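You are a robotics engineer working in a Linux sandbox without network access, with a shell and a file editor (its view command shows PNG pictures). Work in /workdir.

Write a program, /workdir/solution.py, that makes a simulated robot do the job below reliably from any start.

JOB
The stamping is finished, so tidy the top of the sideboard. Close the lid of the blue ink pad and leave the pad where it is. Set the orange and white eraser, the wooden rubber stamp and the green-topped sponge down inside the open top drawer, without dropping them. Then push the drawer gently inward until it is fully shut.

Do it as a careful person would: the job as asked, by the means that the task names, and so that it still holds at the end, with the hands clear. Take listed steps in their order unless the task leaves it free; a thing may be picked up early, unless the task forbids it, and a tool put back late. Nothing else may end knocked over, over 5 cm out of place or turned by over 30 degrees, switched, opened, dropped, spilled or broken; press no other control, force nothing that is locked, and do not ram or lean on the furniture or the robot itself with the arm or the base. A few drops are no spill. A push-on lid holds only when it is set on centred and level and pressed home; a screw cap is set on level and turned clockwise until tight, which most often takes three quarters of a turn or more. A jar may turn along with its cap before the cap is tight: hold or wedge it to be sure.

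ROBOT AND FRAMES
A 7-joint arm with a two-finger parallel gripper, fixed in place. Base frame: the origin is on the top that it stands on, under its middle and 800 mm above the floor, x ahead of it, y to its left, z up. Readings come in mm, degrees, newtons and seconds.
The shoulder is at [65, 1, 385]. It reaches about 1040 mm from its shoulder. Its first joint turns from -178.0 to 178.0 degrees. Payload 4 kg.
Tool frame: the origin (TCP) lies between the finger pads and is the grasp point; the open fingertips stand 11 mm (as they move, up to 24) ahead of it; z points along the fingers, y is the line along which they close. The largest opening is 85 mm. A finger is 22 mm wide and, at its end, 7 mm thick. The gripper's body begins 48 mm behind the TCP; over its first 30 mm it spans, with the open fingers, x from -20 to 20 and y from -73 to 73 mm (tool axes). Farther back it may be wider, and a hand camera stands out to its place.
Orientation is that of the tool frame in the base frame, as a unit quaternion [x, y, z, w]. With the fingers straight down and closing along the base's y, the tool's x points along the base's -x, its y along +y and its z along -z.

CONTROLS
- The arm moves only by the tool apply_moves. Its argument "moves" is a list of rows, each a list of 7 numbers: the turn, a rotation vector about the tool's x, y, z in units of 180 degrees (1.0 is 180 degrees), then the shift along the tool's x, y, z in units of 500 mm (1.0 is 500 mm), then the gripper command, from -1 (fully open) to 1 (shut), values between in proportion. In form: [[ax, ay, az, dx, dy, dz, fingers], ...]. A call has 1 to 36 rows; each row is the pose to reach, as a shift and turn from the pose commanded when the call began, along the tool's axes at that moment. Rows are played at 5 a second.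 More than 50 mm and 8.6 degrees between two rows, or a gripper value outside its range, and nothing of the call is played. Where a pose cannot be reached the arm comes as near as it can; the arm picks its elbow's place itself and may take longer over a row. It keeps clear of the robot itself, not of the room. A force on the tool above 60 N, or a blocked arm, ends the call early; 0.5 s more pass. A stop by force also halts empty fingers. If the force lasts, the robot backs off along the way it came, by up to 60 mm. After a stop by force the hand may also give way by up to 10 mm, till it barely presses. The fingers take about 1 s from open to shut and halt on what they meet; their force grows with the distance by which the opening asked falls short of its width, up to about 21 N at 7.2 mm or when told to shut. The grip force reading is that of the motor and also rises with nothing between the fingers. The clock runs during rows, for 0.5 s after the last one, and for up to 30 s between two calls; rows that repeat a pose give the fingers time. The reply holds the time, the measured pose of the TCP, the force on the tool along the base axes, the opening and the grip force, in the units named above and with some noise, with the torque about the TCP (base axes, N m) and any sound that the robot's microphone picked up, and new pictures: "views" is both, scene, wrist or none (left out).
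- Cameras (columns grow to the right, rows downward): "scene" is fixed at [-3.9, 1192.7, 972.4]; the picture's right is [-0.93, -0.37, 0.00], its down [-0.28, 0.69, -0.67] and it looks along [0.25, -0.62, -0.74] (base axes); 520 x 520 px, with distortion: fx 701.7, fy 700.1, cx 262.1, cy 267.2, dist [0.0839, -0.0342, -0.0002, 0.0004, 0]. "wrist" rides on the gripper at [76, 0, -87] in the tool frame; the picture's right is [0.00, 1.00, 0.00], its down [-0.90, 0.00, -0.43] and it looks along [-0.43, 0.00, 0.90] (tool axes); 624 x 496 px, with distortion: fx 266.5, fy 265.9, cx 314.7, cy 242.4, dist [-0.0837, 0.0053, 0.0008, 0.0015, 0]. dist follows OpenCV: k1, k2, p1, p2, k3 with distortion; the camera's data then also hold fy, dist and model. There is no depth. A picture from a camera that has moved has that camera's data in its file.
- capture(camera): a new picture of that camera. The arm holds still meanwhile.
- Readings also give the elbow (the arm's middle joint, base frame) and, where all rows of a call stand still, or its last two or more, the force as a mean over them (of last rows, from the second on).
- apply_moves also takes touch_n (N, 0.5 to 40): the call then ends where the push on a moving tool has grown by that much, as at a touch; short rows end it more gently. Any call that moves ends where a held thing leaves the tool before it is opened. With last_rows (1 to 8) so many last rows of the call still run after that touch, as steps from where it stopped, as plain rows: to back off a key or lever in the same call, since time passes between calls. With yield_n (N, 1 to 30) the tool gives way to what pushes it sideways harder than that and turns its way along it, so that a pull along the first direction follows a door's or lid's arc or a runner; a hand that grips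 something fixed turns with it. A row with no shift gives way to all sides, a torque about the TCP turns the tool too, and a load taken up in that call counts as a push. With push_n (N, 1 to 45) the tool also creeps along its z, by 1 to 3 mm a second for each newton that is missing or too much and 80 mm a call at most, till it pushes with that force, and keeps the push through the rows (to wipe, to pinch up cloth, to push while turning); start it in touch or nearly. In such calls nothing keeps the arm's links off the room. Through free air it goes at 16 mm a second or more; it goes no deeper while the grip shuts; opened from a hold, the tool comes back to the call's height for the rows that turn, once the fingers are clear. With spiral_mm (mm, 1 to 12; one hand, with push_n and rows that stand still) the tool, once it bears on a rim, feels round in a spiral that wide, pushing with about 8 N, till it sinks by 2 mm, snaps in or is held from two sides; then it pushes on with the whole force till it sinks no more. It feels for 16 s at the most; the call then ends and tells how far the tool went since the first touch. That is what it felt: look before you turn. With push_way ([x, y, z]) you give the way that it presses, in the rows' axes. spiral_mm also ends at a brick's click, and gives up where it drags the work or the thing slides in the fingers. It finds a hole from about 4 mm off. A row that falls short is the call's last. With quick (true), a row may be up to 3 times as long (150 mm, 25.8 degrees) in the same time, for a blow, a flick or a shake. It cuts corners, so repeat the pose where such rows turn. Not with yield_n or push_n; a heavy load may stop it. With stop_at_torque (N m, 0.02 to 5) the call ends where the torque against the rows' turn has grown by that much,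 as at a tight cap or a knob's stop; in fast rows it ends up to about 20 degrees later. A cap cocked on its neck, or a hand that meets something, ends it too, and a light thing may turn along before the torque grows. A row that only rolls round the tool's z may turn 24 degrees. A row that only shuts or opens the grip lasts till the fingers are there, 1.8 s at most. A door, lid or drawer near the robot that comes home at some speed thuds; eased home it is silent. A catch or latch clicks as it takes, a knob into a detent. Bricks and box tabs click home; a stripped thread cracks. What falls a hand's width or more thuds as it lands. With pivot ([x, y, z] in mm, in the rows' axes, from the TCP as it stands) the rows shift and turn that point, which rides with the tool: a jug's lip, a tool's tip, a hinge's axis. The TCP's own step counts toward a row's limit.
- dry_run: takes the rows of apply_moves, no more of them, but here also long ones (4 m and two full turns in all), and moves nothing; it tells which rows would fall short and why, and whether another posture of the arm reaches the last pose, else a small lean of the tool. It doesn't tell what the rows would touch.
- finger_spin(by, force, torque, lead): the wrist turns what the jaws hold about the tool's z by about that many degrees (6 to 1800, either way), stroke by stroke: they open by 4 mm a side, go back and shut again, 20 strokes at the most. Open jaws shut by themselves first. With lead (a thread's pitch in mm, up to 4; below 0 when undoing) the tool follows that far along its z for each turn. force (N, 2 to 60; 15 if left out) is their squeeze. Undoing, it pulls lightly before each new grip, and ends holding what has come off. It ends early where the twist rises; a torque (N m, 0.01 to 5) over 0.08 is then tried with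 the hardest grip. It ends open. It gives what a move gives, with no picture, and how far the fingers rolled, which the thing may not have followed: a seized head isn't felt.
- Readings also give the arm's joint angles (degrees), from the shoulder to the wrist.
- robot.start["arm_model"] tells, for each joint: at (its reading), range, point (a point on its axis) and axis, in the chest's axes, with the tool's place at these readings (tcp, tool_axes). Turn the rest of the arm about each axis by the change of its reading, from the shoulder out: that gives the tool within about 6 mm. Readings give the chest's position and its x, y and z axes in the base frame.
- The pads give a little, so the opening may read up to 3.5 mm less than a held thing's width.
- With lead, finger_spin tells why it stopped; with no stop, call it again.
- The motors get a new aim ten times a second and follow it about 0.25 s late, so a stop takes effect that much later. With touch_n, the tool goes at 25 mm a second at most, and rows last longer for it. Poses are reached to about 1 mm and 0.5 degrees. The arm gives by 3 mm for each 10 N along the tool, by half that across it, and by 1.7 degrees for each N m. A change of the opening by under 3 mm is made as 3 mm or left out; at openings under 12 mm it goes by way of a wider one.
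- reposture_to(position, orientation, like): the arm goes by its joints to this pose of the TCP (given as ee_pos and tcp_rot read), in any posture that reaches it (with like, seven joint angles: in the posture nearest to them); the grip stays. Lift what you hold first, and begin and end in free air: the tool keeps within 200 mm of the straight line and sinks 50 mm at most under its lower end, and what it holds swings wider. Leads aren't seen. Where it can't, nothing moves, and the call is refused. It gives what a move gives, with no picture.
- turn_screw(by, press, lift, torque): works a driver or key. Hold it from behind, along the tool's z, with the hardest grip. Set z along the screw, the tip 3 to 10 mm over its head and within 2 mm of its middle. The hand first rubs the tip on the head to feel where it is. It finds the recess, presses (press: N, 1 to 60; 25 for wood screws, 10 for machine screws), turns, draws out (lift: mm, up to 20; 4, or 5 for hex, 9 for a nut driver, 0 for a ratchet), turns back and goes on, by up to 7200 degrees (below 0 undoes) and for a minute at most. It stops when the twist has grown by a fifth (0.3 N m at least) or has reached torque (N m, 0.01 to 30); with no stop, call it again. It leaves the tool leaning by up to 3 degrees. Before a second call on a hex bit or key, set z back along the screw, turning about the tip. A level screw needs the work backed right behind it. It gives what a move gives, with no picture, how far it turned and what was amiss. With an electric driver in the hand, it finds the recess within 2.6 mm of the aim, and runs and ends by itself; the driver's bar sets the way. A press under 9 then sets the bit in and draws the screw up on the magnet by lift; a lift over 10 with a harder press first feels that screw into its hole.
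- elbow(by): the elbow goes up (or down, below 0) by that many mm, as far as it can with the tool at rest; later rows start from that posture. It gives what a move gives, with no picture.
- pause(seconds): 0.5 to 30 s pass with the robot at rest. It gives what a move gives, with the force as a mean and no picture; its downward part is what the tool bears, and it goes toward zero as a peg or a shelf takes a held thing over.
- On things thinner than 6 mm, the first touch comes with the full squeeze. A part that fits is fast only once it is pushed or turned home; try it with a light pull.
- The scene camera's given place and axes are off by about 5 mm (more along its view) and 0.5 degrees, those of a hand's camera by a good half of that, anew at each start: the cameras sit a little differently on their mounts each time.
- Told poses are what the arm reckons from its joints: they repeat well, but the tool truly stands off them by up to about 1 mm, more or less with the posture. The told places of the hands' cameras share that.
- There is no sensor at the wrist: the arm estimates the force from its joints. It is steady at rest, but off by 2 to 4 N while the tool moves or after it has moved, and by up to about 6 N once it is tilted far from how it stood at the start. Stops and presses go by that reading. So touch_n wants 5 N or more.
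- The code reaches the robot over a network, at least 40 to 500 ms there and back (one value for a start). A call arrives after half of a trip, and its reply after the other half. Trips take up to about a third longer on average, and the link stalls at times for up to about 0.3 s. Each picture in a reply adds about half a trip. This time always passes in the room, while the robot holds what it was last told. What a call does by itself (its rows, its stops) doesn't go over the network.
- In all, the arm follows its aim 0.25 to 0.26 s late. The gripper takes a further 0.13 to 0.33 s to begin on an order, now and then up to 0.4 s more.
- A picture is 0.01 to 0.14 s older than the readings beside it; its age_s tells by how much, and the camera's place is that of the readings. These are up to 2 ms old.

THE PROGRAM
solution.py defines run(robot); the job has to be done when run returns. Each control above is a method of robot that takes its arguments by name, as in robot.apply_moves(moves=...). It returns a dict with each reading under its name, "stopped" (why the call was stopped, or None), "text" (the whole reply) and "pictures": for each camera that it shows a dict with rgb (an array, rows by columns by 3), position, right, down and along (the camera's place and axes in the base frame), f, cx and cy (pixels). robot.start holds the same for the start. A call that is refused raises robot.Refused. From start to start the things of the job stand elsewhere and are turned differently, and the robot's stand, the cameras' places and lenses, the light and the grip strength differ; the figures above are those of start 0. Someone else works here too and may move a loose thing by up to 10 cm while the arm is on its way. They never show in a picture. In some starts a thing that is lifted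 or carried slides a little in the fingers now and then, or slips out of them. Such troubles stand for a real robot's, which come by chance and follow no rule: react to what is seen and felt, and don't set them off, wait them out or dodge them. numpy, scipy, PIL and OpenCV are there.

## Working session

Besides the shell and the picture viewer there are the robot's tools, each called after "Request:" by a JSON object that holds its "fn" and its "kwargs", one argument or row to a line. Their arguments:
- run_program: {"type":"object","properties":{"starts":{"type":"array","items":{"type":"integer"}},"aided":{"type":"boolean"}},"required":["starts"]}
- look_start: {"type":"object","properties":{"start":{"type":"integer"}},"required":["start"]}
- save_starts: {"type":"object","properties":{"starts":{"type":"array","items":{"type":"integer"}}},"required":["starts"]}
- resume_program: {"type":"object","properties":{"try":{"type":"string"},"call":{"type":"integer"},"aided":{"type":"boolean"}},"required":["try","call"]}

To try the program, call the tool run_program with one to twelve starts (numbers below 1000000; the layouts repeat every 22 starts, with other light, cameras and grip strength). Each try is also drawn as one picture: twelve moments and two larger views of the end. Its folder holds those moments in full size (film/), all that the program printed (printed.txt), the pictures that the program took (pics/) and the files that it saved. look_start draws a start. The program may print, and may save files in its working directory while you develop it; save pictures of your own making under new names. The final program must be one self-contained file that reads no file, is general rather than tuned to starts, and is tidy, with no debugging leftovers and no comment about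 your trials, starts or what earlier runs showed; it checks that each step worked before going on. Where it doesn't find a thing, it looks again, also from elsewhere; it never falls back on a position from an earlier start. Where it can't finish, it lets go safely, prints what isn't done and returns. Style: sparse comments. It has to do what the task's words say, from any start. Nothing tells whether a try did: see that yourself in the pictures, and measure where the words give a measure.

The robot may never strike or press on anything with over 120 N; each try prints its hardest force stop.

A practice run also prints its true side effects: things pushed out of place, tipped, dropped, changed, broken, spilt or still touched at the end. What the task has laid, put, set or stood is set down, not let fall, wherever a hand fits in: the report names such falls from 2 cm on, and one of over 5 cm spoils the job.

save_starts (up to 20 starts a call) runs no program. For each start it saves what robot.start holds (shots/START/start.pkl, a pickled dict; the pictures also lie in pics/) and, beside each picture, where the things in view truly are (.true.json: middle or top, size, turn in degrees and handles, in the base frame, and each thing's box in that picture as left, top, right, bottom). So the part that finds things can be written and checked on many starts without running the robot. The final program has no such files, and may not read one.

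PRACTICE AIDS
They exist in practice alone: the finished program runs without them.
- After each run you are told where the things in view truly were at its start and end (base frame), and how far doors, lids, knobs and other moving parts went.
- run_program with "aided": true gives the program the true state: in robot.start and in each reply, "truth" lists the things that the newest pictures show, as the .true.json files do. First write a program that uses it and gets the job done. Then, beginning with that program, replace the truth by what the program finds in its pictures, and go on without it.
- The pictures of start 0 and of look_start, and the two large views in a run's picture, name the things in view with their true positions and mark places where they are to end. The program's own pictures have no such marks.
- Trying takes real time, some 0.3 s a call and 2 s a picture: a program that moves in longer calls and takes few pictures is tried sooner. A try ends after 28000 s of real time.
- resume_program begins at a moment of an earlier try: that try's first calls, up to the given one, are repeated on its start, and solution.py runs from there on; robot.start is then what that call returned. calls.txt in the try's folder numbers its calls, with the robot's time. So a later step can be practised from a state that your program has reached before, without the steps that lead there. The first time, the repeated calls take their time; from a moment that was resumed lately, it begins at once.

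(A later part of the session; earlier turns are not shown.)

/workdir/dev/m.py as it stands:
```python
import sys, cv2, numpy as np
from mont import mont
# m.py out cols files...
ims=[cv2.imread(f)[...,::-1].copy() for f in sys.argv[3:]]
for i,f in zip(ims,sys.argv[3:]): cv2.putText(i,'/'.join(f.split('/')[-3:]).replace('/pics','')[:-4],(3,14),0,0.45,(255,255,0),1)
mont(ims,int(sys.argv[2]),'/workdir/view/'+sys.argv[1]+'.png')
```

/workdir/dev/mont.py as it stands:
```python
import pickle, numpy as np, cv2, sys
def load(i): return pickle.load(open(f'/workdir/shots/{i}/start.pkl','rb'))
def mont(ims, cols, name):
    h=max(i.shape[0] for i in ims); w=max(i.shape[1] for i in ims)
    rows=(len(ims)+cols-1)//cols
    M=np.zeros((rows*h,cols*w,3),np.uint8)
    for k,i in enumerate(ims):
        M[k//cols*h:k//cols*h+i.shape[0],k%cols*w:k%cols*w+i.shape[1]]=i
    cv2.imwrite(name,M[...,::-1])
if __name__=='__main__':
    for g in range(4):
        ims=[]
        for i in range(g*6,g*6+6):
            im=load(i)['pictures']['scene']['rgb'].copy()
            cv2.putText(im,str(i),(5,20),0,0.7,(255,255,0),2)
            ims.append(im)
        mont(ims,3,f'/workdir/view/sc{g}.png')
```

Request:
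{"fn": "run_program", "kwargs": {
  "starts": [76,75,124,118]
}}

```text
start 76: the program ran to its end; ended at 292 s after 155 calls; force stops 0; side effects: none; picture: runs/024_start76/film.png
truly, at the start (base frame, mm): ink pad lid middle [575.0, 371.0, 40.0], turned to 110.2 degrees (shut 0.0, open 180.0); eraser middle [299.0, 145.0, 6.0], turned 148.0 degrees; top sideboard drawer inside top [285.0, 493.0, -224.0], turned -135.0 degrees; rubber stamp middle [446.0, 490.0, 39.0], turned -166.0 degrees; sponge middle [320.0, 343.0, 16.0]; top sideboard drawer middle [244.0, 534.0, -170.0], slid to 220.0 (shut 0.0, open 308.0); ink pad middle [537.0, 409.0, 6.0], turned 135.0 degrees; mug middle [445.0, 176.0, 48.0], turned -165.0 degrees; tumbler middle [551.0, 268.0, 46.0], turned -135.0 degrees; letter scale tare button middle [516.0, 623.0, 19.0], slid to -0.0 (shut 0.0, open 2.0); letter scale middle [615.0, 601.0, 9.0], turned -135.0 degrees
truly, at the end (base frame, mm): ink pad lid middle [537.0, 410.0, 13.0], turned to -0.0 degrees (shut 0.0, open 180.0); top sideboard drawer middle [400.0, 378.0, -170.0], slid to -0.0 (shut 0.0, open 308.0); letter scale tare button middle [516.0, 623.0, 19.0], slid to -0.0 (shut 0.0, open 2.0); ink pad middle [537.0, 410.0, 6.0], turned 135.0 degrees; letter scale middle [615.0, 601.0, 9.0], turned -135.0 degrees; tumbler middle [551.0, 268.0, 46.0], turned -135.0 degrees; mug middle [445.0, 176.0, 48.0], turned -165.0 degrees
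truly, parts that move: ink pad lid turns from 0 (shut) to 180 (open) degrees: 110.2 at the start, -0 to 110.2 on the way, -0 at the end; top sideboard drawer slides from 0 (shut) to 308 (open) mm: 220 at the start, -0 to 220 on the way, -0 at the end; letter scale tare button slides from 0 (shut) to 2 (open) mm: -0 at the start, -0 to -0 on the way, -0 at the end; desk lamp switch slides from 0 (shut) to 2 (open) mm: -0 at the start, -0 to -0 on the way, -0 at the end; middle sideboard drawer slides from 0 (shut) to 308 (open) mm: 0 at the start, 0 to 0 on the way, 0 at the end; left sideboard door turns from 0 (shut) to 108 (open) degrees: 0 at the start, 0 to 0 on the way, 0 at the end
survey [298. 478.] 44.8 210 3 2 [-0.6 -1.5  0.4]
pad 110 0.87; pad 110 0.87; lid True -0.6 thud
pad -4 0.96; eraser q 0.91 0.92 [0.2 0. ] p -12.0 sk 0 w 22
eraser doubted
eraser not there
eraser q 0.92 0.91 [0. 0.] p -12.0 sk 0 w 22
eraser grip 22.1 29.7
down [  3. 132.] -93 -0.5 22.1 29.2
eraser in drawer [  3. 139.] 0.84
stamp q 0.82 0.76 [0.  0.5] p -12.0 sk 0 w 32
stamp grip 31.1 30.5
down [-57. 137.] -105 -0.3 31.1 29.6
stamp in drawer [-58. 140.] 0.52
sponge q 0.95 0.96 [-1.2  1.2] p 0.0 sk 0 w 60
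sponge grip 45.9 8.0
down [69. 76.] 54 3.2 45.9 7.7
sponge in drawer [72. 79.] 0.77
drawer True -10.5 click [-1.7  1.8 -0.9]
elbow 191

start 75: the program ran to its end; ended at 252 s after 128 calls; force stops 0; side effects: none; picture: runs/024_start75/film.png
truly, at the start (base frame, mm): ink pad lid middle [454.0, 250.0, 40.0], turned to 110.2 degrees (shut 0.0, open 180.0); eraser middle [146.0, 247.0, 6.0], turned -96.0 degrees; top sideboard drawer inside top [285.0, 493.0, -224.0], turned -135.0 degrees; rubber stamp middle [388.0, 436.0, 39.0], turned -114.0 degrees; sponge middle [284.0, 195.0, 16.0]; top sideboard drawer middle [244.0, 534.0, -170.0], slid to 220.0 (shut 0.0, open 308.0); ink pad middle [416.0, 288.0, 6.0], turned 135.0 degrees
truly, at the end (base frame, mm): ink pad lid middle [416.0, 289.0, 13.0], turned to -0.0 degrees (shut 0.0, open 180.0); top sideboard drawer middle [399.0, 378.0, -170.0], slid to -0.0 (shut 0.0, open 308.0); letter scale tare button middle [515.0, 623.0, 19.0], slid to -0.0 (shut 0.0, open 2.0); ink pad middle [416.0, 289.0, 6.0], turned 135.0 degrees; letter scale middle [615.0, 601.0, 9.0], turned -135.0 degrees; tumbler middle [430.0, 147.0, 46.0], turned -135.0 degrees
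truly, parts that move: ink pad lid turns from 0 (shut) to 180 (open) degrees: 110.2 at the start, -0 to 110.2 on the way, -0 at the end; top sideboard drawer slides from 0 (shut) to 308 (open) mm: 220 at the start, -0 to 220 on the way, -0 at the end; letter scale tare button slides from 0 (shut) to 2 (open) mm: -0 at the start, -0 to -0 on the way, -0 at the end; right sideboard door turns from 0 (shut) to 108 (open) degrees: 0 at the start, 0 to 0 on the way, 0 at the end; middle sideboard drawer slides from 0 (shut) to 308 (open) mm: 0 at the start, 0 to 0 on the way, 0 at the end; left sideboard door turns from 0 (shut) to 108 (open) degrees: 0 at the start, 0 to 0 on the way, 0 at the end
survey [299. 478.] 45.4 209 3 2 [-3.  -0.1 -6.1]
pad 110 0.86; pad 110 0.86; lid True -0.2 thud
pad -12 0.93; eraser q 0.86 0.87 [0.  0.8] p -12.0 sk 0 w 22
eraser grip 22.0 32.9
down [  6. 132.] -99 -0.1 22.0 32.9
eraser in drawer [  4. 141.] 0.87
stamp q 0.81 0.82 [0.  0.5] p 0.0 sk 0 w 32
stamp grip 30.8 33.1
down [-51. 124.] -66 -0.3 30.8 33.2
stamp in drawer [-53. 126.] 0.65
sponge q 0.97 0.97 [-0.5  0. ] p 0.0 sk 0 w 60
sponge grip 45.6 7.8
down [75. 81.] 48 2.5 45.6 8.0
sponge in drawer [76. 85.] 0.77
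drawer True -9.9 click [-2.3  0.1 -0.6]
elbow 171

start 124: the program ran to its end; ended at 1311 s after 965 calls; force stops 0; side effects: none; picture: runs/024_start124/film.png
truly, at the start (base frame, mm): ink pad lid middle [407.0, 274.0, 40.0], turned to 110.2 degrees (shut 0.0, open 180.0); eraser middle [13.0, 245.0, 6.0], turned 37.0 degrees; top sideboard drawer inside top [214.0, 493.0, -224.0], turned -135.0 degrees; rubber stamp middle [282.0, 388.0, 39.0], turned -147.0 degrees; sponge middle [233.0, 228.0, 16.0]; top sideboard drawer middle [173.0, 534.0, -170.0], slid to 220.0 (shut 0.0, open 308.0); tumbler middle [383.0, 170.0, 46.0], turned -135.0 degrees; mug middle [277.0, 79.0, 48.0], turned -165.0 degrees; ink pad middle [368.0, 312.0, 6.0], turned 135.0 degrees
truly, at the end (base frame, mm): ink pad lid middle [368.0, 312.0, 13.0], turned to -0.0 degrees (shut 0.0, open 180.0); eraser middle [54.0, 189.0, 6.0], turned 36.0 degrees; top sideboard drawer inside top [214.0, 493.0, -224.0], turned -135.0 degrees; rubber stamp middle [126.0, 542.0, -185.0], turned 37.0 degrees; sponge middle [224.0, 582.0, -206.0]; top sideboard drawer middle [173.0, 534.0, -170.0], slid to 220.0 (shut 0.0, open 308.0); ink pad middle [368.0, 312.0, 6.0], turned 135.0 degrees; marker pen cap middle [92.0, 467.0, -216.0], turned -50.0 degrees; marker pen middle [131.0, 500.0, -216.0], turned -50.0 degrees; letter scale tare button middle [445.0, 623.0, 19.0], slid to -0.0 (shut 0.0, open 2.0); ruler middle [290.0, 417.0, -223.0], turned -135.0 degrees; index card middle [276.0, 560.0, -223.0], turned 136.0 degrees; tumbler middle [383.0, 170.0, 46.0], turned -135.0 degrees; mug middle [277.0, 79.0, 48.0], turned -165.0 degrees
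truly, parts that move: ink pad lid turns from 0 (shut) to 180 (open) degrees: 110.2 at the start, -0 to 110.2 on the way, -0 at the end; top sideboard drawer slides from 0 (shut) to 308 (open) mm: 220 at the start, 220 to 220 on the way, 220 at the end; letter scale tare button slides from 0 (shut) to 2 (open) mm: -0 at the start, -0 to -0 on the way, -0 at the end; middle sideboard drawer slides from 0 (shut) to 308 (open) mm: 0 at the start, 0 to 0 on the way, 0 at the end; right sideboard door turns from 0 (shut) to 108 (open) degrees: 0 at the start, 0 to 0 on the way, 0 at the end; desk lamp switch slides from 0 (shut) to 2 (open) mm: -0 at the start, -0 to -0 on the way, -0 at the end; left sideboard door turns from 0 (shut) to 108 (open) degrees: 0 at the start, 0 to 0 on the way, 0 at the end
survey [229. 476.] 44.8 210 3 2 [-0.2 -0.8 -3.2]
pad 109 0.88; pad 110 0.87; lid True -0.6 thud
pad -1 0.94; eraser q 0.94 0.92 [-1.  -0.5] p 22.0 sk 20 w 22
eraser doubted
eraser not there
SETBACK stow eraser the eraser was not found [587. 426. 229.   0.  25.  -0.] 85.2
SETBACK stow eraser the eraser was not found [586. 425. 230.   0.  25.  -0.] 85.2
SETBACK stow eraser the eraser was not found [588. 426. 230.   0.  25.  -0.] 85.2
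SETBACK stow eraser the eraser was not found [587. 427. 231.  -0.  25.  -0.] 85.2
SETBACK stow eraser the eraser was not found [588. 427. 231.  -0.  25.  -0.] 85.2
SETBACK stow eraser the eraser was not found [588. 427. 230.   0.  25.  -0.] 85.2
SETBACK stow eraser the eraser was not found [588. 426. 230.  -0.  25.   0.] 85.2
stamp q 0.87 0.86 [-0.5  1. ] p 0.0 sk 0 w 32
stamp grip 31.2 40.6
down [-27. 122.] -96 -0.1 31.2 41.2
stamp in drawer [-28. 118.] 0.63
sponge q 0.96 0.97 [-0.5  0. ] p 0.0 sk 0 w 60
sponge grip 45.1 8.1
down [66. 76.] 48 1.2 45.1 8.0
sponge in drawer [67. 78.] 0.76
elbow 63
Not done: putting the eraser away (the eraser was not found).
Not done: shutting the drawer (things are left on the top).

start 118: the program ran to its end; ended at 334 s after 198 calls; force stops 0; side effects: none; picture: runs/024_start118/film.png
truly, at the start (base frame, mm): ink pad lid middle [573.0, 318.0, 40.0], turned to 110.2 degrees (shut 0.0, open 180.0); eraser middle [151.0, 189.0, 6.0], turned -168.0 degrees; top sideboard drawer inside top [285.0, 493.0, -224.0], turned -135.0 degrees; rubber stamp middle [511.0, 480.0, 39.0], turned 16.0 degrees; sponge middle [338.0, 240.0, 16.0]; top sideboard drawer middle [244.0, 534.0, -170.0], slid to 220.0 (shut 0.0, open 308.0)
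truly, at the end (base frame, mm): ink pad lid middle [535.0, 357.0, 13.0], turned to -0.0 degrees (shut 0.0, open 180.0); eraser middle [93.0, 150.0, 6.0], turned -166.0 degrees; top sideboard drawer inside top [285.0, 493.0, -224.0], turned -135.0 degrees; rubber stamp middle [190.0, 544.0, -185.0], turned -141.0 degrees; sponge middle [291.0, 585.0, -206.0]; top sideboard drawer middle [244.0, 534.0, -170.0], slid to 220.0 (shut 0.0, open 308.0); marker pen cap middle [163.0, 467.0, -216.0], turned -50.0 degrees; marker pen middle [202.0, 500.0, -216.0], turned -50.0 degrees; letter scale tare button middle [516.0, 623.0, 19.0], slid to -0.0 (shut 0.0, open 2.0); ink pad middle [535.0, 357.0, 6.0], turned 135.0 degrees; ruler middle [361.0, 417.0, -223.0], turned -135.0 degrees; index card middle [347.0, 558.0, -223.0], turned 135.0 degrees; mug middle [443.0, 123.0, 48.0], turned -165.0 degrees
truly, parts that move: ink pad lid turns from 0 (shut) to 180 (open) degrees: 110.2 at the start, -0 to 110.2 on the way, -0 at the end; top sideboard drawer slides from 0 (shut) to 308 (open) mm: 220 at the start, 220 to 220 on the way, 220 at the end; letter scale tare button slides from 0 (shut) to 2 (open) mm: -0 at the start, -0 to -0 on the way, -0 at the end; left sideboard door turns from 0 (shut) to 108 (open) degrees: 0 at the start, 0 to 0 on the way, 0 at the end
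survey [298. 478.] 45.0 210 3 2 [-0.7 -0.6 -0.6]
pad 109 0.84; pad 110 0.84; lid True -0.5 thud
pad -9 0.79; eraser q 0.89 None p -12.0 sk 0 w 22
eraser doubted
eraser not there
SETBACK stow eraser there is no room to take the eraser and set it down [292. 232. 300.  45.  -0.  -0.] 85.0
SETBACK stow eraser there is no room to take the eraser and set it down [292. 232. 300.  45.  -0.   0.] 85.0
SETBACK stow eraser there is no room to take the eraser and set it down [292. 232. 300.  45.  -0.   0.] 85.0
SETBACK stow eraser there is no room to take the eraser and set it down [292. 232. 300.  45.  -0.  -0.] 85.0
SETBACK stow eraser there is no room to take the eraser and set it down [292. 232. 300.  45.   0.   0.] 85.0
SETBACK stow eraser there is no room to take the eraser and set it down [292. 232. 300.  45.   0.  -0.] 85.0
SETBACK stow eraser there is no room to take the eraser and set it down [291. 231. 300.  45.  -0.   0.] 85.0
stamp q 0.95 0.94 [0. 0.] p 0.0 sk 0 w 32
stamp grip 31.2 30.6
down [-30. 122.] -96 -0.3 31.2 31.2
stamp in drawer [-28. 124.] 0.62
sponge q 0.96 0.95 [0.  0.2] p 0.0 sk 0 w 60
sponge grip 44.9 8.0
down [72. 81.] 48 3.9 44.9 7.1
sponge in drawer [69. 82.] 0.77
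elbow 126
Not done: putting the eraser away (there is no room to take the eraser and set it down).
Not done: shutting the drawer (things are left on the top).
```

```bash
cd /workdir; cat src/b_vision.py
```

```text
# ---------------------------------------------------------------- pictures

NEAREST = 20.0


def least(*values):
    return np.minimum.reduce(values)


def ramp(value, width):
    return np.clip(value / width, -1.0, 1.0)


# Scores from -1 to 1, of a = log(red / green), b = log(green / blue) and the log brightness
# relative to the sideboard's wood.
COLOURS = {
    "wood": lambda a, b, _: ramp(least(a - 0.9 * b - 0.02, a - 0.05), 0.04),
    "beech": lambda a, b, v: ramp(least(b - 0.95 * a, b - 0.2, a - 0.14, a - 0.35 * b, 0.6 - a, (v + 1.2) / 8), 0.04),
    "orange": lambda a, b, v: ramp(np.maximum(least(a - 0.42, b - 0.28, (v + 1.3) / 4),
                                              least(np.exp(v) * np.expm1(a) - 0.45, a - b, b - 0.03, v - 0.25)), 0.05),
    "yellow": lambda a, b, _: ramp(least(b - 0.45, 0.35 * b - a, a + 0.1), 0.06),
    "green": lambda a, b, _: ramp(least(-a - 0.1, b - a - 0.3), 0.08),
    "felt": lambda a, b, _: ramp(least(-b - 0.27, a - 0.5 * b), 0.08),
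    "blue": lambda a, b, _: ramp(-b - 0.25, 0.1),
    "black": lambda a, b, v: ramp(least(0.04 + 0.1 * np.clip(0.4 - v, 0, 1) - a - b, b + 0.3), 0.05),
    "white": lambda a, b, v: ramp(least(0.09 - np.hypot(a, b), (v - 0.15) / 4), 0.04),
    "glossy white": lambda a, b, v: ramp(least(0.12 - np.hypot(a, b), (v - 0.8) / 4), 0.04),
    "lining": lambda a, b, v: ramp(np.maximum(least(0.075 - np.hypot(a, b), v / 4), b - 0.6), 0.04),
}


def log_colours(rgb):
    logs = np.log(cv2.GaussianBlur(rgb.astype(np.float32), (0, 0), 0.8) + 4.0)
    return logs[..., 0] - logs[..., 1], logs[..., 1] - logs[..., 2], logs[..., 1]


def white_point(rgb):
    """The colour cast, from the brightest of the nearly neutral pixels."""
    a, b, value = log_colours(rgb)
    neutral = (np.hypot(a - 0.04, b - 0.06) < 0.22) & (rgb.max(axis=2) < 250)
    if not neutral.any():
        return 0.0, 0.0
    bright = neutral & (value >= np.percentile(value[neutral], 92))
    return float(np.median(a[bright])), float(np.median(b[bright]))


def sample(image, pixels):
    pixels = np.asarray(pixels, np.float32)
    return cv2.remap(image, pixels[..., 0], pixels[..., 1], cv2.INTER_LINEAR)


class View:
    """A picture without distortion, with its camera and the pixels that show the room."""

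    def __init__(self, picture, white, shift=(0.0, 0.0, 0.0), hidden=(), zoom=1.0):
        self.axes = np.array([picture[key] for key in ("right", "down", "along")], float)
        self.position = np.array(picture["position"], float) + np.asarray(shift) @ self.axes
        rgb = np.asarray(picture["rgb"])
        lens = np.array([[picture["f"], 0, picture["cx"]], [0, picture.get("fy", picture["f"]), picture["cy"]], [0, 0, 1]])
        self.size = np.round(np.array(rgb.shape[1::-1]) * 1.2 * zoom).astype(int)
        self.focal, self.centre = picture["f"] * zoom, self.size / 2.0
        ideal = np.array([[self.focal, 0, self.centre[0]], [0, self.focal, self.centre[1]], [0, 0, 1]])
        lookup = cv2.initUndistortRectifyMap(lens, np.array(picture.get("dist", [0] * 5), float), None, ideal,
                                             tuple(self.size), cv2.CV_32FC1)
        if zoom < 1:
            rgb = cv2.GaussianBlur(rgb, (0, 0), 0.4 / zoom)
        self.rgb = cv2.remap(rgb, *lookup, cv2.INTER_LINEAR, borderMode=cv2.BORDER_REPLICATE)
        self.clear = cv2.remap(np.ones(rgb.shape[:2], np.uint8), *lookup, cv2.INTER_NEAREST)
        self.hide(hidden)
        a, b, value = log_colours(self.rgb)
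        a, b = a - white[0], b - white[1]
        wood = (COLOURS["wood"](a, b, value) > 0.5) & (self.clear > 0)
        self.logs = a, b, value - np.median(value[wood] if wood.sum() > 200 else value)
        self.scores = {}

    def hide(self, parts):
        mask = np.zeros_like(self.clear)
        for points in parts:
            depth = (points - self.position) @ self.axes[2] - NEAREST
            ahead = depth > 0
            share = depth[ahead, None, None] / (depth[ahead, None, None] - depth[None, ~ahead, None])
            cuts = points[ahead, None] * (1 - share) + points[None, ~ahead] * share
            if ahead.any():
                self.fill(mask, np.r_[points[ahead], cuts.reshape(-1, 3)], 1)
        self.clear[cv2.dilate(mask, np.ones((7, 7), np.uint8)) > 0] = 0

    def score(self, colour):
        if colour not in self.scores:
            self.scores[colour] = (COLOURS[colour](*self.logs) * self.clear).astype(np.float32)
        return self.scores[colour]

    def pixels(self, points):
        local = (points - self.position) @ self.axes.T
        return local[..., :2] / np.maximum(local[..., 2:], NEAREST) * self.focal + self.centre

    def point(self, pixels, height):
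        """Where the rays through these pixels meet a level plane."""
        flat = (np.asarray(pixels, float) - self.centre) / self.focal
        rays = flat @ self.axes[:2] + self.axes[2]
        return self.position + rays * (height - self.position[2]) / np.minimum(rays[..., 2:], -1e-3)

    def flattened(self, grid):
        """The slopes of the log brightness over a grid of points, and which of the points are seen."""
        pixels = self.pixels(grid)
        value = sample(self.logs[2], pixels)
        return cv2.Sobel(value, -1, 1, 0) / 8, cv2.Sobel(value, -1, 0, 1) / 8, sample(self.clear, pixels)

    def fill(self, canvas, points, value, corner=(0, 0)):
        outline = cv2.convexHull(np.round((self.pixels(points) - corner) * 8).astype(np.int32))
        cv2.fillConvexPoly(canvas, outline, value, cv2.LINE_8, 3)

    def match(self, parts):
        """Summed colour score under the parts, painted in their order, and the pixels seen of them."""
        pixels = self.pixels(np.concatenate([points for _, points in parts]))
        x0, y0 = np.maximum(pixels.min(axis=0), 0).astype(int)
        x1, y1 = np.minimum(pixels.max(axis=0) + 2, self.size).astype(int)
        if x1 <= x0 or y1 <= y0:
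            return 0.0, 0.0
        colours = list(dict.fromkeys(colour for colour, _ in parts))
        labels = np.zeros((y1 - y0, x1 - x0), np.uint8)
        for colour, points in parts:
            self.fill(labels, points, colours.index(colour) + 1, (x0, y0))
        labels *= self.clear[y0:y1, x0:x1]
        scores = [self.score(colour)[y0:y1, x0:x1][labels == k + 1] for k, colour in enumerate(colours) if colour]
        return float(sum(score.sum() for score in scores)), sum(len(score) for score in scores)

    def blobs(self, colour, height, least_area):
        """Middles of the patches of a colour on a level plane, largest first."""
        mask = cv2.morphologyEx((self.score(colour) > 0).astype(np.uint8), cv2.MORPH_OPEN, np.ones((3, 3), np.uint8))
        _, _, stats, middles = cv2.connectedComponentsWithStats(mask)
        points = self.point(middles[1:], height)
        areas = stats[1:, cv2.CC_STAT_AREA] * ((points - self.position) @ self.axes[2] / self.focal) ** 2
        return [points[k] for k in np.argsort(-areas) if areas[k] > least_area]


def climb(gain, start, steps, halvings):
    """Pattern search for a maximum."""
    best, steps = np.array(start, float), np.array(steps, float)
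    value = gain(best)
    for _ in range(halvings + 1):
        for _ in range(12):
            before = value
            for step in np.diag(steps)[steps != 0]:
                for trial in (best + step, best - step):
                    result = gain(trial)
                    if result > value:
                        best, value = trial, result
                        break
            if value == before:
                break
        steps = steps / 2
    return best, value


def fit(views, paint, starts, steps, halvings=4):
    """The parameters at which paint(parameters, view) suits the views best, and how well (1 is perfect)."""
    def gain(parameters):
        return sum(view.match(paint(parameters, view))[0] for view in views)

    rough = max((climb(gain, start, steps, 1) for start in starts), key=lambda found: found[1])[0]
    best, value = climb(gain, rough, np.array(steps) / 2, halvings - 1)
    return best, value / max(sum(view.match(paint(best, view))[1] for view in views), 60.0)


def far_first(parts, view):
    return sorted(parts, key=lambda part: -np.linalg.norm(part[1].mean(axis=0) - view.position))


def mount_shift(views, tools):
    """The hand camera's true offset along its own axes, from the edges of the open finger pads."""
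    half = FULL_OPENING / 2 + 0.2
    near, far, end = 9.2, -12.8, 11.3
    edges = [((near, half + 0.6, 9), (near, half + 0.6, -23)), ((near, half + 7.3, 9), (near, half + 7.3, -23)),
             ((near, half + 2, end), (near, half + 6, end)), ((near - 3, half, end), (far + 3, half, end)),
             ((far, half, 8), (far, half, -11))]
    lines = np.array([np.linspace(*edge, 10) * (1, side, 1) for edge in edges for side in (1, -1)])
    view, (position, axes) = views[0], tools[0]
    lines = lines @ axes.T + position
    along = view.pixels(lines[:, -1]) - view.pixels(lines[:, 0])
    normals = (along[:, ::-1] * (1, -1) / np.linalg.norm(along, axis=1, keepdims=True))[:, None]
    images = [cv2.GaussianBlur(np.log(v.rgb.astype(np.float32) + 10), (0, 0), 0.9) for v in views]

    def gain(shift):
        pixels = view.pixels(lines - shift @ view.axes)
        steps = [np.linalg.norm(sample(image, pixels + normals) - sample(image, pixels - normals), axis=-1)
                 for image in images]
        return np.sqrt(steps).mean()

    grid = block(range(-10, 11), range(-10, 11), range(-16, 17, 2))
    starts = grid[np.argsort([-gain(shift) for shift in grid])[:25]]
    return max((climb(gain, start, (0.5, 0.5, 1), 3) for start in starts), key=lambda found: found[1])[0]
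```

```bash
cd /workdir; cat src/c_things.py
```

```text
# ---------------------------------------------------------------- what is in the room

class Rest:
    """One way in which a thing can lie, with its grips as (point, the tool's yaw, width)."""

    def __init__(self, parts, tipped=0.0, grips=None, firm=True):
        parts = [(colour, points @ turn("x", tipped).T) for colour, points in parts]
        corners = np.concatenate([points for _, points in parts])
        low, high = corners.min(axis=0), corners.max(axis=0)
        foot = np.r_[(low + high)[:2] / 2, low[2]]
        self.parts = [(colour, points - foot) for colour, points in parts]
        self.size = length, width, height = high - low
        self.firm = firm
        self.grips = grips or [((x, 0.0, height / 2), 0.0, width) for x in length * np.array([0, -0.15, 0.15, -0.29, 0.29])]
        if not grips and length < 70:
            self.grips.append(((0.0, 0.0, height / 2), 90.0, length))


def eraser_parts(width, height):
    across = (-width / 2, width / 2)
    return [(None, block((-31, -28), across, (0, height))), ("orange", block((-28, 10), across, (0, height))),
            (None, block((10, 31), across, (0, height - 2))), ("white", block((10, 31), across, (height - 2, height)))]


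SPONGE = [("yellow", rounded(90, 60, (0, 23), 4)), ("green", rounded(90, 60, (24, 32), 4))]
STAMP = [(None, rounded(58, 28, (0, 4), 2)), ("beech", rounded(60, 30, (4, 20), 2)),
         ("beech", drum(8, (20, 48))), ("beech", ball(16, 61))]

SEEN = 0.4

# For each thing: its telling colours, the height at which they show, and the ways it can lie.
THINGS = {
    "eraser": (("orange",), 8, [Rest(eraser_parts(22, 12)), Rest(eraser_parts(12, 22))]),
    "stamp": (("beech",), 35, [Rest(STAMP, 0, [((0.0, 0.0, 61.0), angle, 32.0) for angle in range(0, 180, 30)]),
                               Rest(STAMP, 90, [((0.0, 26.0, 18.0), 90.0, 61.0), ((0.0, -22.0, 16.0), 90.0, 32.0)])]),
    "sponge": (("green", "yellow"), 28, [Rest(SPONGE, tipped, firm=False) for tipped in (0, 90, 180)]),
}


class Thing:
    def __init__(self, name, rest, frame, quality=1.0):
        self.name, self.rest, self.frame, self.quality = name, rest, frame, quality

    def parts(self):
        return [(colour, self.frame.world(points)) for colour, points in self.rest.parts]

    def solids(self):
        return [post(self.frame, *np.sort(points[:, :2], axis=0).T, points[:, 2].max()) for _, points in self.rest.parts]


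def fit_thing(name, rest, views, starts, floor, steps=(8, 8, 16)):
    def paint(place, view):
        return far_first(Thing(name, rest, Frame(*place, floor)).parts(), view)

    place, quality = fit(views, paint, starts, steps)
    thing = Thing(name, rest, Frame(*place, floor))
    thing.quality = quality * explained(thing, views)
    return thing


def explained(thing, views):
    """The share of the thing's colours round it that its outline covers."""
    inside = around = 0
    for view in views:
        patch = np.logical_or.reduce([view.score(colour) > 0.5 for colour in THINGS[thing.name][0]])
        outline = np.zeros_like(view.clear)
        for _, points in thing.parts():
            view.fill(outline, points, 1)
        reach = int(12 * view.focal / np.linalg.norm(thing.frame.origin - view.position)) + 2
        inside += np.count_nonzero(patch & (cv2.dilate(outline, np.ones((3, 3), np.uint8)) > 0))
        around += np.count_nonzero(patch & (cv2.dilate(outline, np.ones((2 * reach + 1,) * 2, np.uint8)) > 0))
    return inside / max(around, 1)


def find_thing(name, views, floor, allowed):
    """The best match for a thing that lies on a level floor where allowed(point) holds, or None."""
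    colours, height, rests = THINGS[name]
    spots = []
    for view in views:
        for point in view.blobs(colours[0], floor + height, 100)[:6]:
            if allowed(point) and all(np.linalg.norm(point - spot) > 30 for spot in spots):
                spots.append(point)
    found = []
    for rest in rests:
        for spot in spots[:8]:
            thing = fit_thing(name, rest, views, [(*spot[:2], yaw) for yaw in range(0, 360, 45)], floor)
            thing.quality *= 1.0 if rest is rests[0] else 0.9
            found += [thing] if allowed(thing.frame.origin) else []
        if found and max(thing.quality for thing in found) > 0.75:
            break
    best = max(found, key=lambda thing: thing.quality, default=None)
    return best if best and best.quality > SEEN else None


def follow(thing, views):
    """The thing fitted anew from where it was, or None if it is not there."""
    x, y, floor = thing.frame.origin
    seen = fit_thing(thing.name, thing.rest, views, [(x, y, thing.frame.yaw)], floor, (4, 4, 8))
    near = np.linalg.norm(seen.frame.origin - thing.frame.origin) < 14 and abs(seen.frame.yaw - thing.frame.yaw) < 20
    return seen if near and seen.quality > SEEN else None


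class Pad:
    """The ink pad; its frame's y points from the hinge to the front."""

    def __init__(self, x, y, yaw, angle):
        self.frame, self.angle = Frame(x, y, yaw), angle
        self.hinge = np.array([0, -PAD_SIZE[1] / 2, HINGE_HEIGHT])

    def on_lid(self, points, angle=None):
        return self.frame.world(np.asarray(points) @ turn("x", self.angle if angle is None else angle).T + self.hinge)

    def parts(self, view):
        x, y = PAD_SIZE[0] / 2, PAD_SIZE[1] / 2
        body = [("black", self.frame.world(block((-x, x), (-y, y), (0, 9)))),
                ("felt", self.frame.world(block((4 - x, x - 4), (4 - y, y - 4), (9,))))]
        return body + [("black", self.on_lid(block((-x, x), (0, 2 * y), (0, LID_THICKNESS))))]

    def solids(self):
        parts = [self.frame.local(points) for _, points in self.parts(None)]
        return [post(self.frame, *np.sort(points[:, :2], axis=0).T, points[:, 2].max()) for points in parts]


def fit_pad(views, starts, steps=(8, 8, 12, 12)):
    place, quality = fit(views, lambda place, view: Pad(*place).parts(view), starts, steps)
    return Pad(*place), quality


def find_pad(views, allowed):
    spots = [point for view in views for point in view.blobs("felt", 9, 1500)[:2] if allowed(point)]
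    starts = [(*spot[:2], yaw, 100) for spot in spots for yaw in range(0, 360, 30)]
    if not starts:
        return None
    pad, quality = fit_pad(views, starts)
    return pad if quality > 0.55 else None


class Sideboard:
    def __init__(self, x, y, yaw, pulled):
        self.place, self.frame, self.face = (x, y, yaw, pulled), Frame(x, y, yaw), SHUT_FACE + pulled

    def parts(self, view):
        wall = INSIDE_HALF + 19
        box = block((-wall, wall), (max(self.face - 290, -90), self.face - 14), (DRAWER_FLOOR, DRAWER_RIM))
        front = block((-FRONT_HALF, FRONT_HALF), (self.face - FRONT_THICKNESS, self.face), (DRAWER_FLOOR - 15, FRONT_TOP))
        rails = [("lining", block((side * (INSIDE_HALF + 2), side * (INSIDE_HALF + 10)), (0, self.face - FRONT_THICKNESS),
                                  (DRAWER_RIM, RAIL_TOP - 4))) for side in (1, -1)]
        parts = [*rails, ("lining", box), ("wood", front)]
        if self.frame.local(view.position)[1] < self.face - FRONT_THICKNESS:
            parts.reverse()
        parts += [(None, block((-400, 400), (-300, 0), (-TOP_THICKNESS, 0))),
                  ("wood", block((-160, 160), (-25, 0), (-TOP_THICKNESS, 0)))]
        return [(colour, self.frame.world(points)) for colour, points in parts]

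    def solids(self):
        inner, outside = self.face + INSIDE_FRONT, (-FRONT_HALF, FRONT_HALF)
        return [post(self.frame, (-FAR, FAR), (-FAR, 0), 0),
                post(self.frame, outside, (self.face - FRONT_THICKNESS, self.face), FRONT_TOP),
                post(self.frame, outside, (inner, self.face), DRAWER_RIM),
                post(self.frame, (INSIDE_HALF, FRONT_HALF), (0, self.face), RAIL_TOP),
                post(self.frame, (-FRONT_HALF, -INSIDE_HALF), (0, self.face), RAIL_TOP)]

    def wall(self):
        return post(self.frame, (-FAR, FAR), (-FAR, -TOP_DEPTH), FAR)

    def setting(self, view):
        """From -1 to 1: whether there is wood where the top should be, and none on the floor before the drawer."""
        top = block(range(-300, 201, 25), range(-380, -10, 25), (0,))
        floor = block(range(-600, 601, 60), self.face + np.arange(60, 600, 60), (ROOM_FLOOR,))
        means = []
        for points in (top, floor):
            pixels = view.pixels(self.frame.world(points))[None]
            means.append(sample(view.score("wood"), pixels).sum() / max(sample(view.clear, pixels).sum(), 5))
        return (means[0] - means[1]) / 2

    def on_top(self, point, margin=0.0):
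        x, y, _ = self.frame.local(point)
        return -TOP_DEPTH - margin < y < margin and abs(x) < 700

    def in_drawer(self, point):
        x, y, _ = self.frame.local(point)
        return abs(x) < INSIDE_HALF and INSIDE_BACK < y - self.face < INSIDE_FRONT


def fit_sideboard(views, starts, steps):
    place, quality = fit(views, lambda place, view: Sideboard(*place).parts(view), starts, steps, 5)
    return Sideboard(*place), quality


def refit_sideboard(view, board):
    """Fits along the sideboard's own axes, with the top's edge and the drawer's front apart."""
    def moved(x, y, yaw, front):
        return Sideboard(*board.frame.world((x, y, 0))[:2], board.frame.yaw + yaw, board.face - SHUT_FACE + front - y)

    starts = [(x, 0, 0, 0) for x in (0, -25, 25)]
    return moved(*fit([view], lambda change, view: moved(*change).parts(view), starts, (10, 8, 2, 8), 5)[0])


def find_sideboards(view):
    """Places where the open drawer may be, the likeliest first: a light lining between the top and a front."""
    found = []
    spots = [spot for spot in view.blobs("lining", DRAWER_RIM - 30, 6000) if 320 < np.hypot(*spot[:2]) < 1000]
    for spot, side in itertools.product(spots[:4], (1, -1)):
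        frames = [Frame(*Frame(*spot[:2], yaw).world((0, -60, 0))[:2], yaw) for yaw in range(0, 360, 6)]
        bases = [frame.local((0, 0, 0)) for frame in frames]
        starts = [(*frame.origin[:2], frame.yaw, 200) for frame, base in zip(frames, bases)
                  if -TOP_DEPTH < base[1] < 0 < side * base[0]]
        if starts:
            board, quality = fit_sideboard([view], starts, (30, 30, 6, 0))
            found += [(quality + board.setting(view), board)] if board.on_top((0, 0, 0)) else []
    return [board for rank, board in sorted(found, key=lambda item: -item[0]) if rank > 0.7]


def find_cups(views, board):
    """Solids for mugs and glasses, from the rings of their rims."""
    grid = board.frame.world(lattice(np.arange(-560, 560, 2.0), np.arange(-TOP_DEPTH - 20, 20, 2.0), CUP_HEIGHT))
    x, y, _ = np.moveaxis(lattice(np.arange(-48, 49, 2.0), np.arange(-48, 49, 2.0), 0), -1, 0)
    ring, angle = np.exp(-((np.hypot(x, y) - CUP_RADIUS) / 2.5) ** 2), np.arctan2(y, x)
    ring /= ring.sum()
    votes = seen = 0
    for view in views:
        gx, gy, clear = view.flattened(grid)
        weight = clear / (gx ** 2 + gy ** 2 + 0.02 ** 2)
        votes += cv2.filter2D((gx ** 2 - gy ** 2) * weight, -1, ring * np.cos(2 * angle))
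        votes += cv2.filter2D(2 * gx * gy * weight, -1, ring * np.sin(2 * angle))
        seen += cv2.filter2D(clear.astype(np.float32), -1, ring)
    score = votes / np.maximum(seen, 1.0)
    cups = []
    while score.max() > (0.44 if len(views) > 1 else 0.56):
        middle = grid[np.unravel_index(score.argmax(), score.shape)]
        score[np.linalg.norm(grid - middle, axis=-1) < 1.8 * CUP_RADIUS] = 0
        cups.append(cup_solids(middle, views))
    return cups


def cup_solids(middle, views):
    body, handle = drum(CUP_RADIUS + 4, (0, CUP_HEIGHT + 3), 16), block((60, 70), (-5, 5), (30, 70))
    frames = [Frame(*middle[:2], yaw) for yaw in range(0, 360, 6)]
    scores = [sum(view.match([("blue", frame.world(handle)), (None, frame.world(body))])[0] for view in views)
              for frame in frames]
    frame = frames[np.argmax(scores)]
    solids = [post(frame, (0,), (0,), CUP_HEIGHT + 3, CUP_RADIUS + 3)]
    return solids + ([post(frame, (0, 64), (0,), CUP_HEIGHT - 8, 9)] if max(scores) > 10 else [])


def find_scale(views, board):
    length, width, height = SCALE_SIZE

    def paint(place, view):
        return [("glossy white", Frame(*place).world(rounded(length, width, (height,), 10)))]

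    spots = [spot for view in views for spot in view.blobs("glossy white", height, 6000)[:2] if board.on_top(spot)]
    if not spots:
        return []
    place, quality = fit(views, paint, [(*spot[:2], yaw) for spot in spots for yaw in range(0, 180, 45)], (20, 20, 12))
    return [post(Frame(*place), (-length / 2, length / 2), (-width / 2, width / 2), height + 5)] if quality > 0.5 else []


def find_contents(view, board):
    """Solids for what lies on the drawer's floor: raised things, and flat yellow ones."""
    xs, ys = np.arange(14 - INSIDE_HALF, INSIDE_HALF - 14), np.arange(-10, board.face + INSIDE_FRONT - 20)
    grid = board.frame.world(lattice(xs, ys, DRAWER_FLOOR + 5))
    gx, gy, _ = view.flattened(grid)
    flat = (sample(view.score("yellow"), view.pixels(grid)) > 0).astype(np.uint8)
    flat = cv2.morphologyEx(flat, cv2.MORPH_CLOSE, np.ones((21, 21), np.uint8))
    raised = (np.hypot(gx, gy) > 0.027) & (cv2.dilate(flat, np.ones((11, 11), np.uint8)) == 0)
    raised = cv2.morphologyEx(raised.astype(np.uint8), cv2.MORPH_CLOSE, np.ones((15, 15), np.uint8))

    def solids(mask, height, halo):
        outlines, _ = cv2.findContours(mask, cv2.RETR_EXTERNAL, cv2.CHAIN_APPROX_SIMPLE)
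        boxes = [cv2.minAreaRect(outline) for outline in outlines if cv2.contourArea(outline) > 120]
        return [post(Frame(*board.frame.world((xs[0] + x, ys[0] + y, 0))[:2], board.frame.yaw + yaw),
                     (halo - length / 2, length / 2 - halo), (halo - width / 2, width / 2 - halo), DRAWER_FLOOR + height)
                for (x, y), (length, width), yaw in boxes]

    return solids(raised, 20, 3), solids(flat, 20, 0)
```

```bash
cd /workdir; ls runs/024_start124 runs/024_start124/film; ls runs/024_start124/pics | head -40; ls runs/024_start118/pics | head -60
```

```text
runs/024_start124:
calls.txt
film
film.png
pics
printed.txt
solution.py
trace.txt

runs/024_start124/film:
00_0s.png
01_44s.png
02_86s.png
03_137s.png
04_215s.png
05_299s.png
06_462s.png
07_602s.png
08_742s.png
09_914s.png
10_1069s.png
11_1311s.png
000_scene.json
000_scene.png
000_wrist.json
000_wrist.png
026_wrist.json
026_wrist.png
035_wrist.json
035_wrist.png
044_wrist.json
044_wrist.png
047_wrist.json
047_wrist.png
053_wrist.json
053_wrist.png
058_wrist.json
058_wrist.png
070_wrist.json
070_wrist.png
1000_wrist.json
1000_wrist.png
1005_wrist.json
1005_wrist.png
1008_wrist.json
1008_wrist.png
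1010_wrist.json
1010_wrist.png
1028_wrist.json
1028_wrist.png
136_wrist.json
136_wrist.png
140_wrist.json
140_wrist.png
144_wrist.json
144_wrist.png
152_wrist.json
152_wrist.png
161_wrist.json
161_wrist.png
167_wrist.json
167_wrist.png
000_scene.json
000_scene.png
000_wrist.json
000_wrist.png
008_wrist.json
008_wrist.png
017_wrist.json
017_wrist.png
027_wrist.json
027_wrist.png
030_wrist.json
030_wrist.png
039_wrist.json
039_wrist.png
045_wrist.json
045_wrist.png
065_wrist.json
065_wrist.png
073_wrist.json
073_wrist.png
078_wrist.json
078_wrist.png
084_wrist.json
084_wrist.png
091_wrist.json
091_wrist.png
096_wrist.json
096_wrist.png
103_wrist.json
103_wrist.png
107_wrist.json
107_wrist.png
114_wrist.json
114_wrist.png
119_wrist.json
119_wrist.png
126_wrist.json
126_wrist.png
130_wrist.json
130_wrist.png
137_wrist.json
137_wrist.png
141_wrist.json
141_wrist.png
148_wrist.json
148_wrist.png
153_wrist.json
153_wrist.png
159_wrist.json
159_wrist.png
164_wrist.json
164_wrist.png
173_wrist.json
173_wrist.png
176_wrist.json
176_wrist.png
179_wrist.json
179_wrist.png
200_wrist.json
200_wrist.png
```

View /workdir/runs/024_start124/film.png

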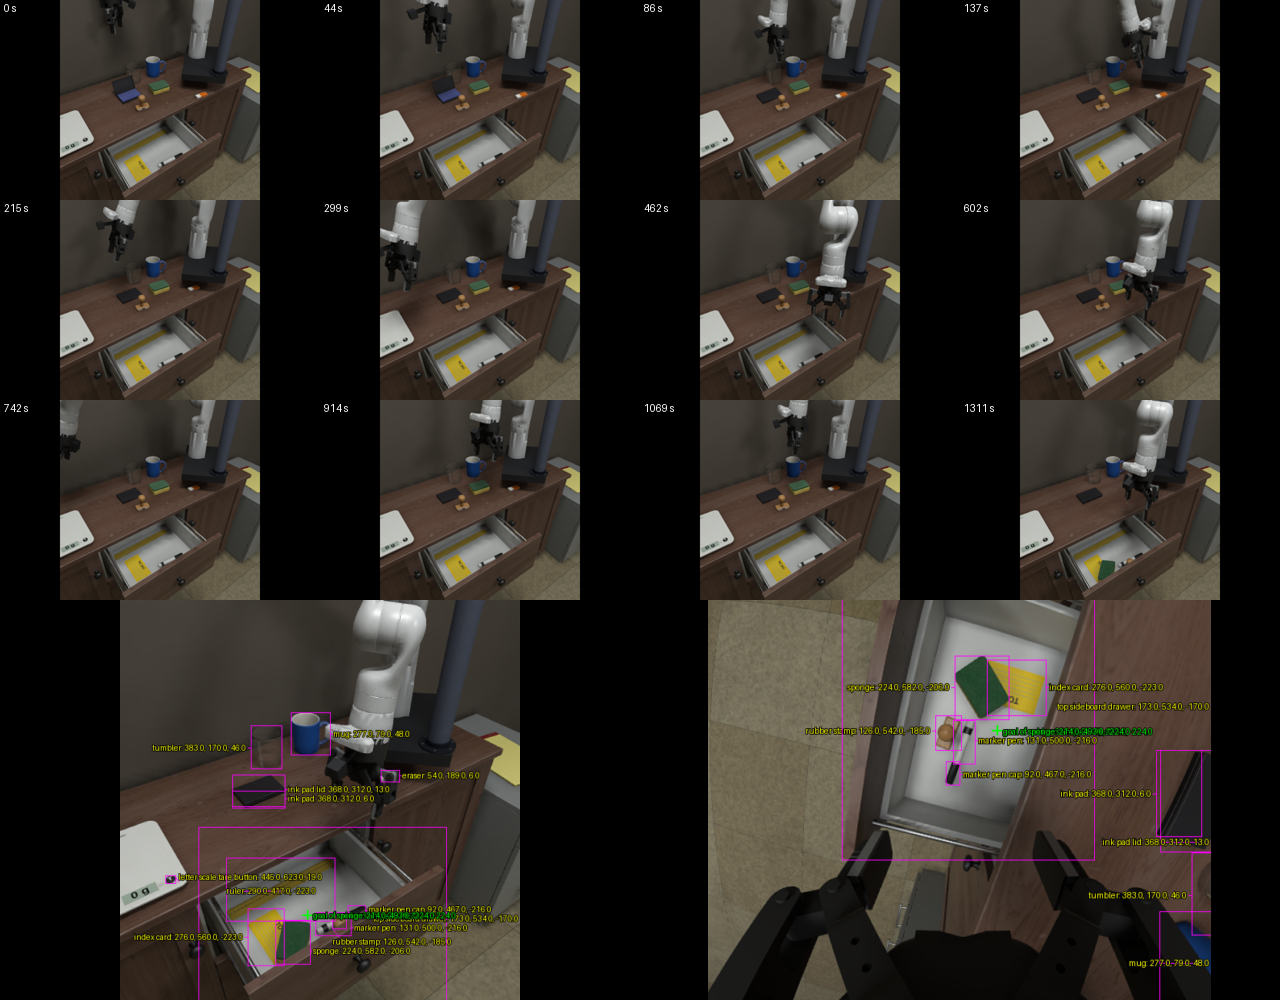

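View /workdir/runs/024_start118/film.png

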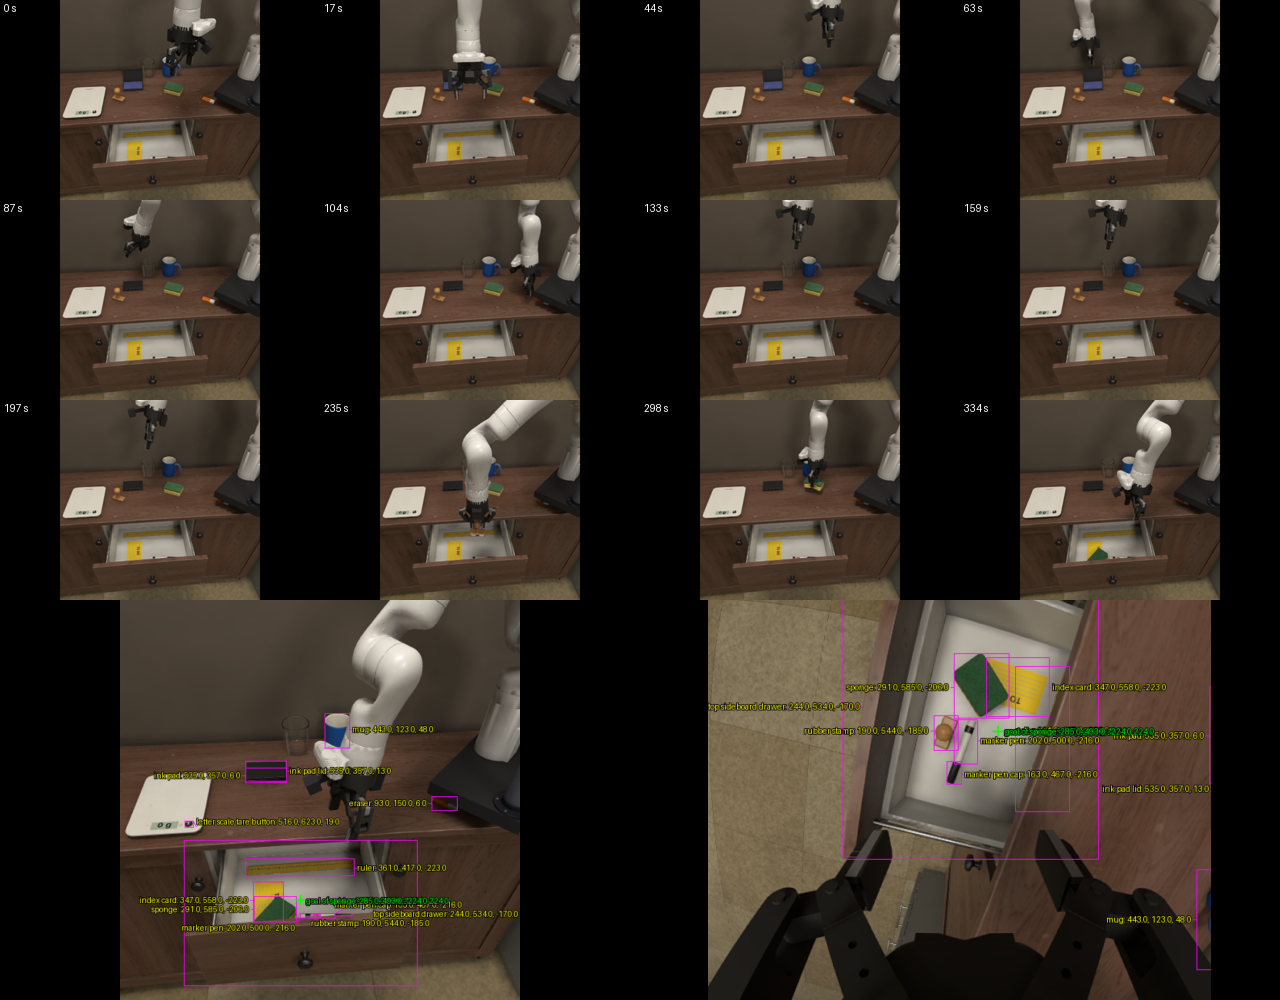

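```bash
cd /workdir; ls runs/024_start124/pics/*wrist.png | xargs -n1 basename | sort -n | head -22 | tr '\n' ' '; python3 dev/m.py a 3 runs/024_start124/pics/{140,144,152,161}_wrist.png runs/024_start118/pics/{078,084}_wrist.png; sed -n 128,150p runs/024_start124/calls.txt | cut -c1-160
```

```text
000_wrist.png 026_wrist.png 035_wrist.png 044_wrist.png 047_wrist.png 053_wrist.png 058_wrist.png 070_wrist.png 136_wrist.png 140_wrist.png 144_wrist.png 152_wrist.png 161_wrist.png 167_wrist.png 174_wrist.png 181_wrist.png 235_wrist.png 248_wrist.png 256_wrist.png 261_wrist.png 269_wrist.png 274_wrist.png 128 174.2 s dry_run
129 176.8 s apply_moves
130 178.5 s apply_moves
131 180.3 s apply_moves
132 182.1 s apply_moves
133 183.9 s apply_moves
134 184.0 s capture
135 185.3 s apply_moves
136 185.6 s dry_run
137 188.0 s apply_moves
138 190.0 s elbow
139 191.6 s apply_moves
140 191.7 s capture
141 193.1 s apply_moves
142 193.4 s dry_run
143 195.3 s apply_moves
144 196.9 s apply_moves
145 198.3 s apply_moves
146 198.4 s capture
147 199.7 s apply_moves
148 199.9 s dry_run
149 201.7 s apply_moves
150 203.9 s apply_moves
```

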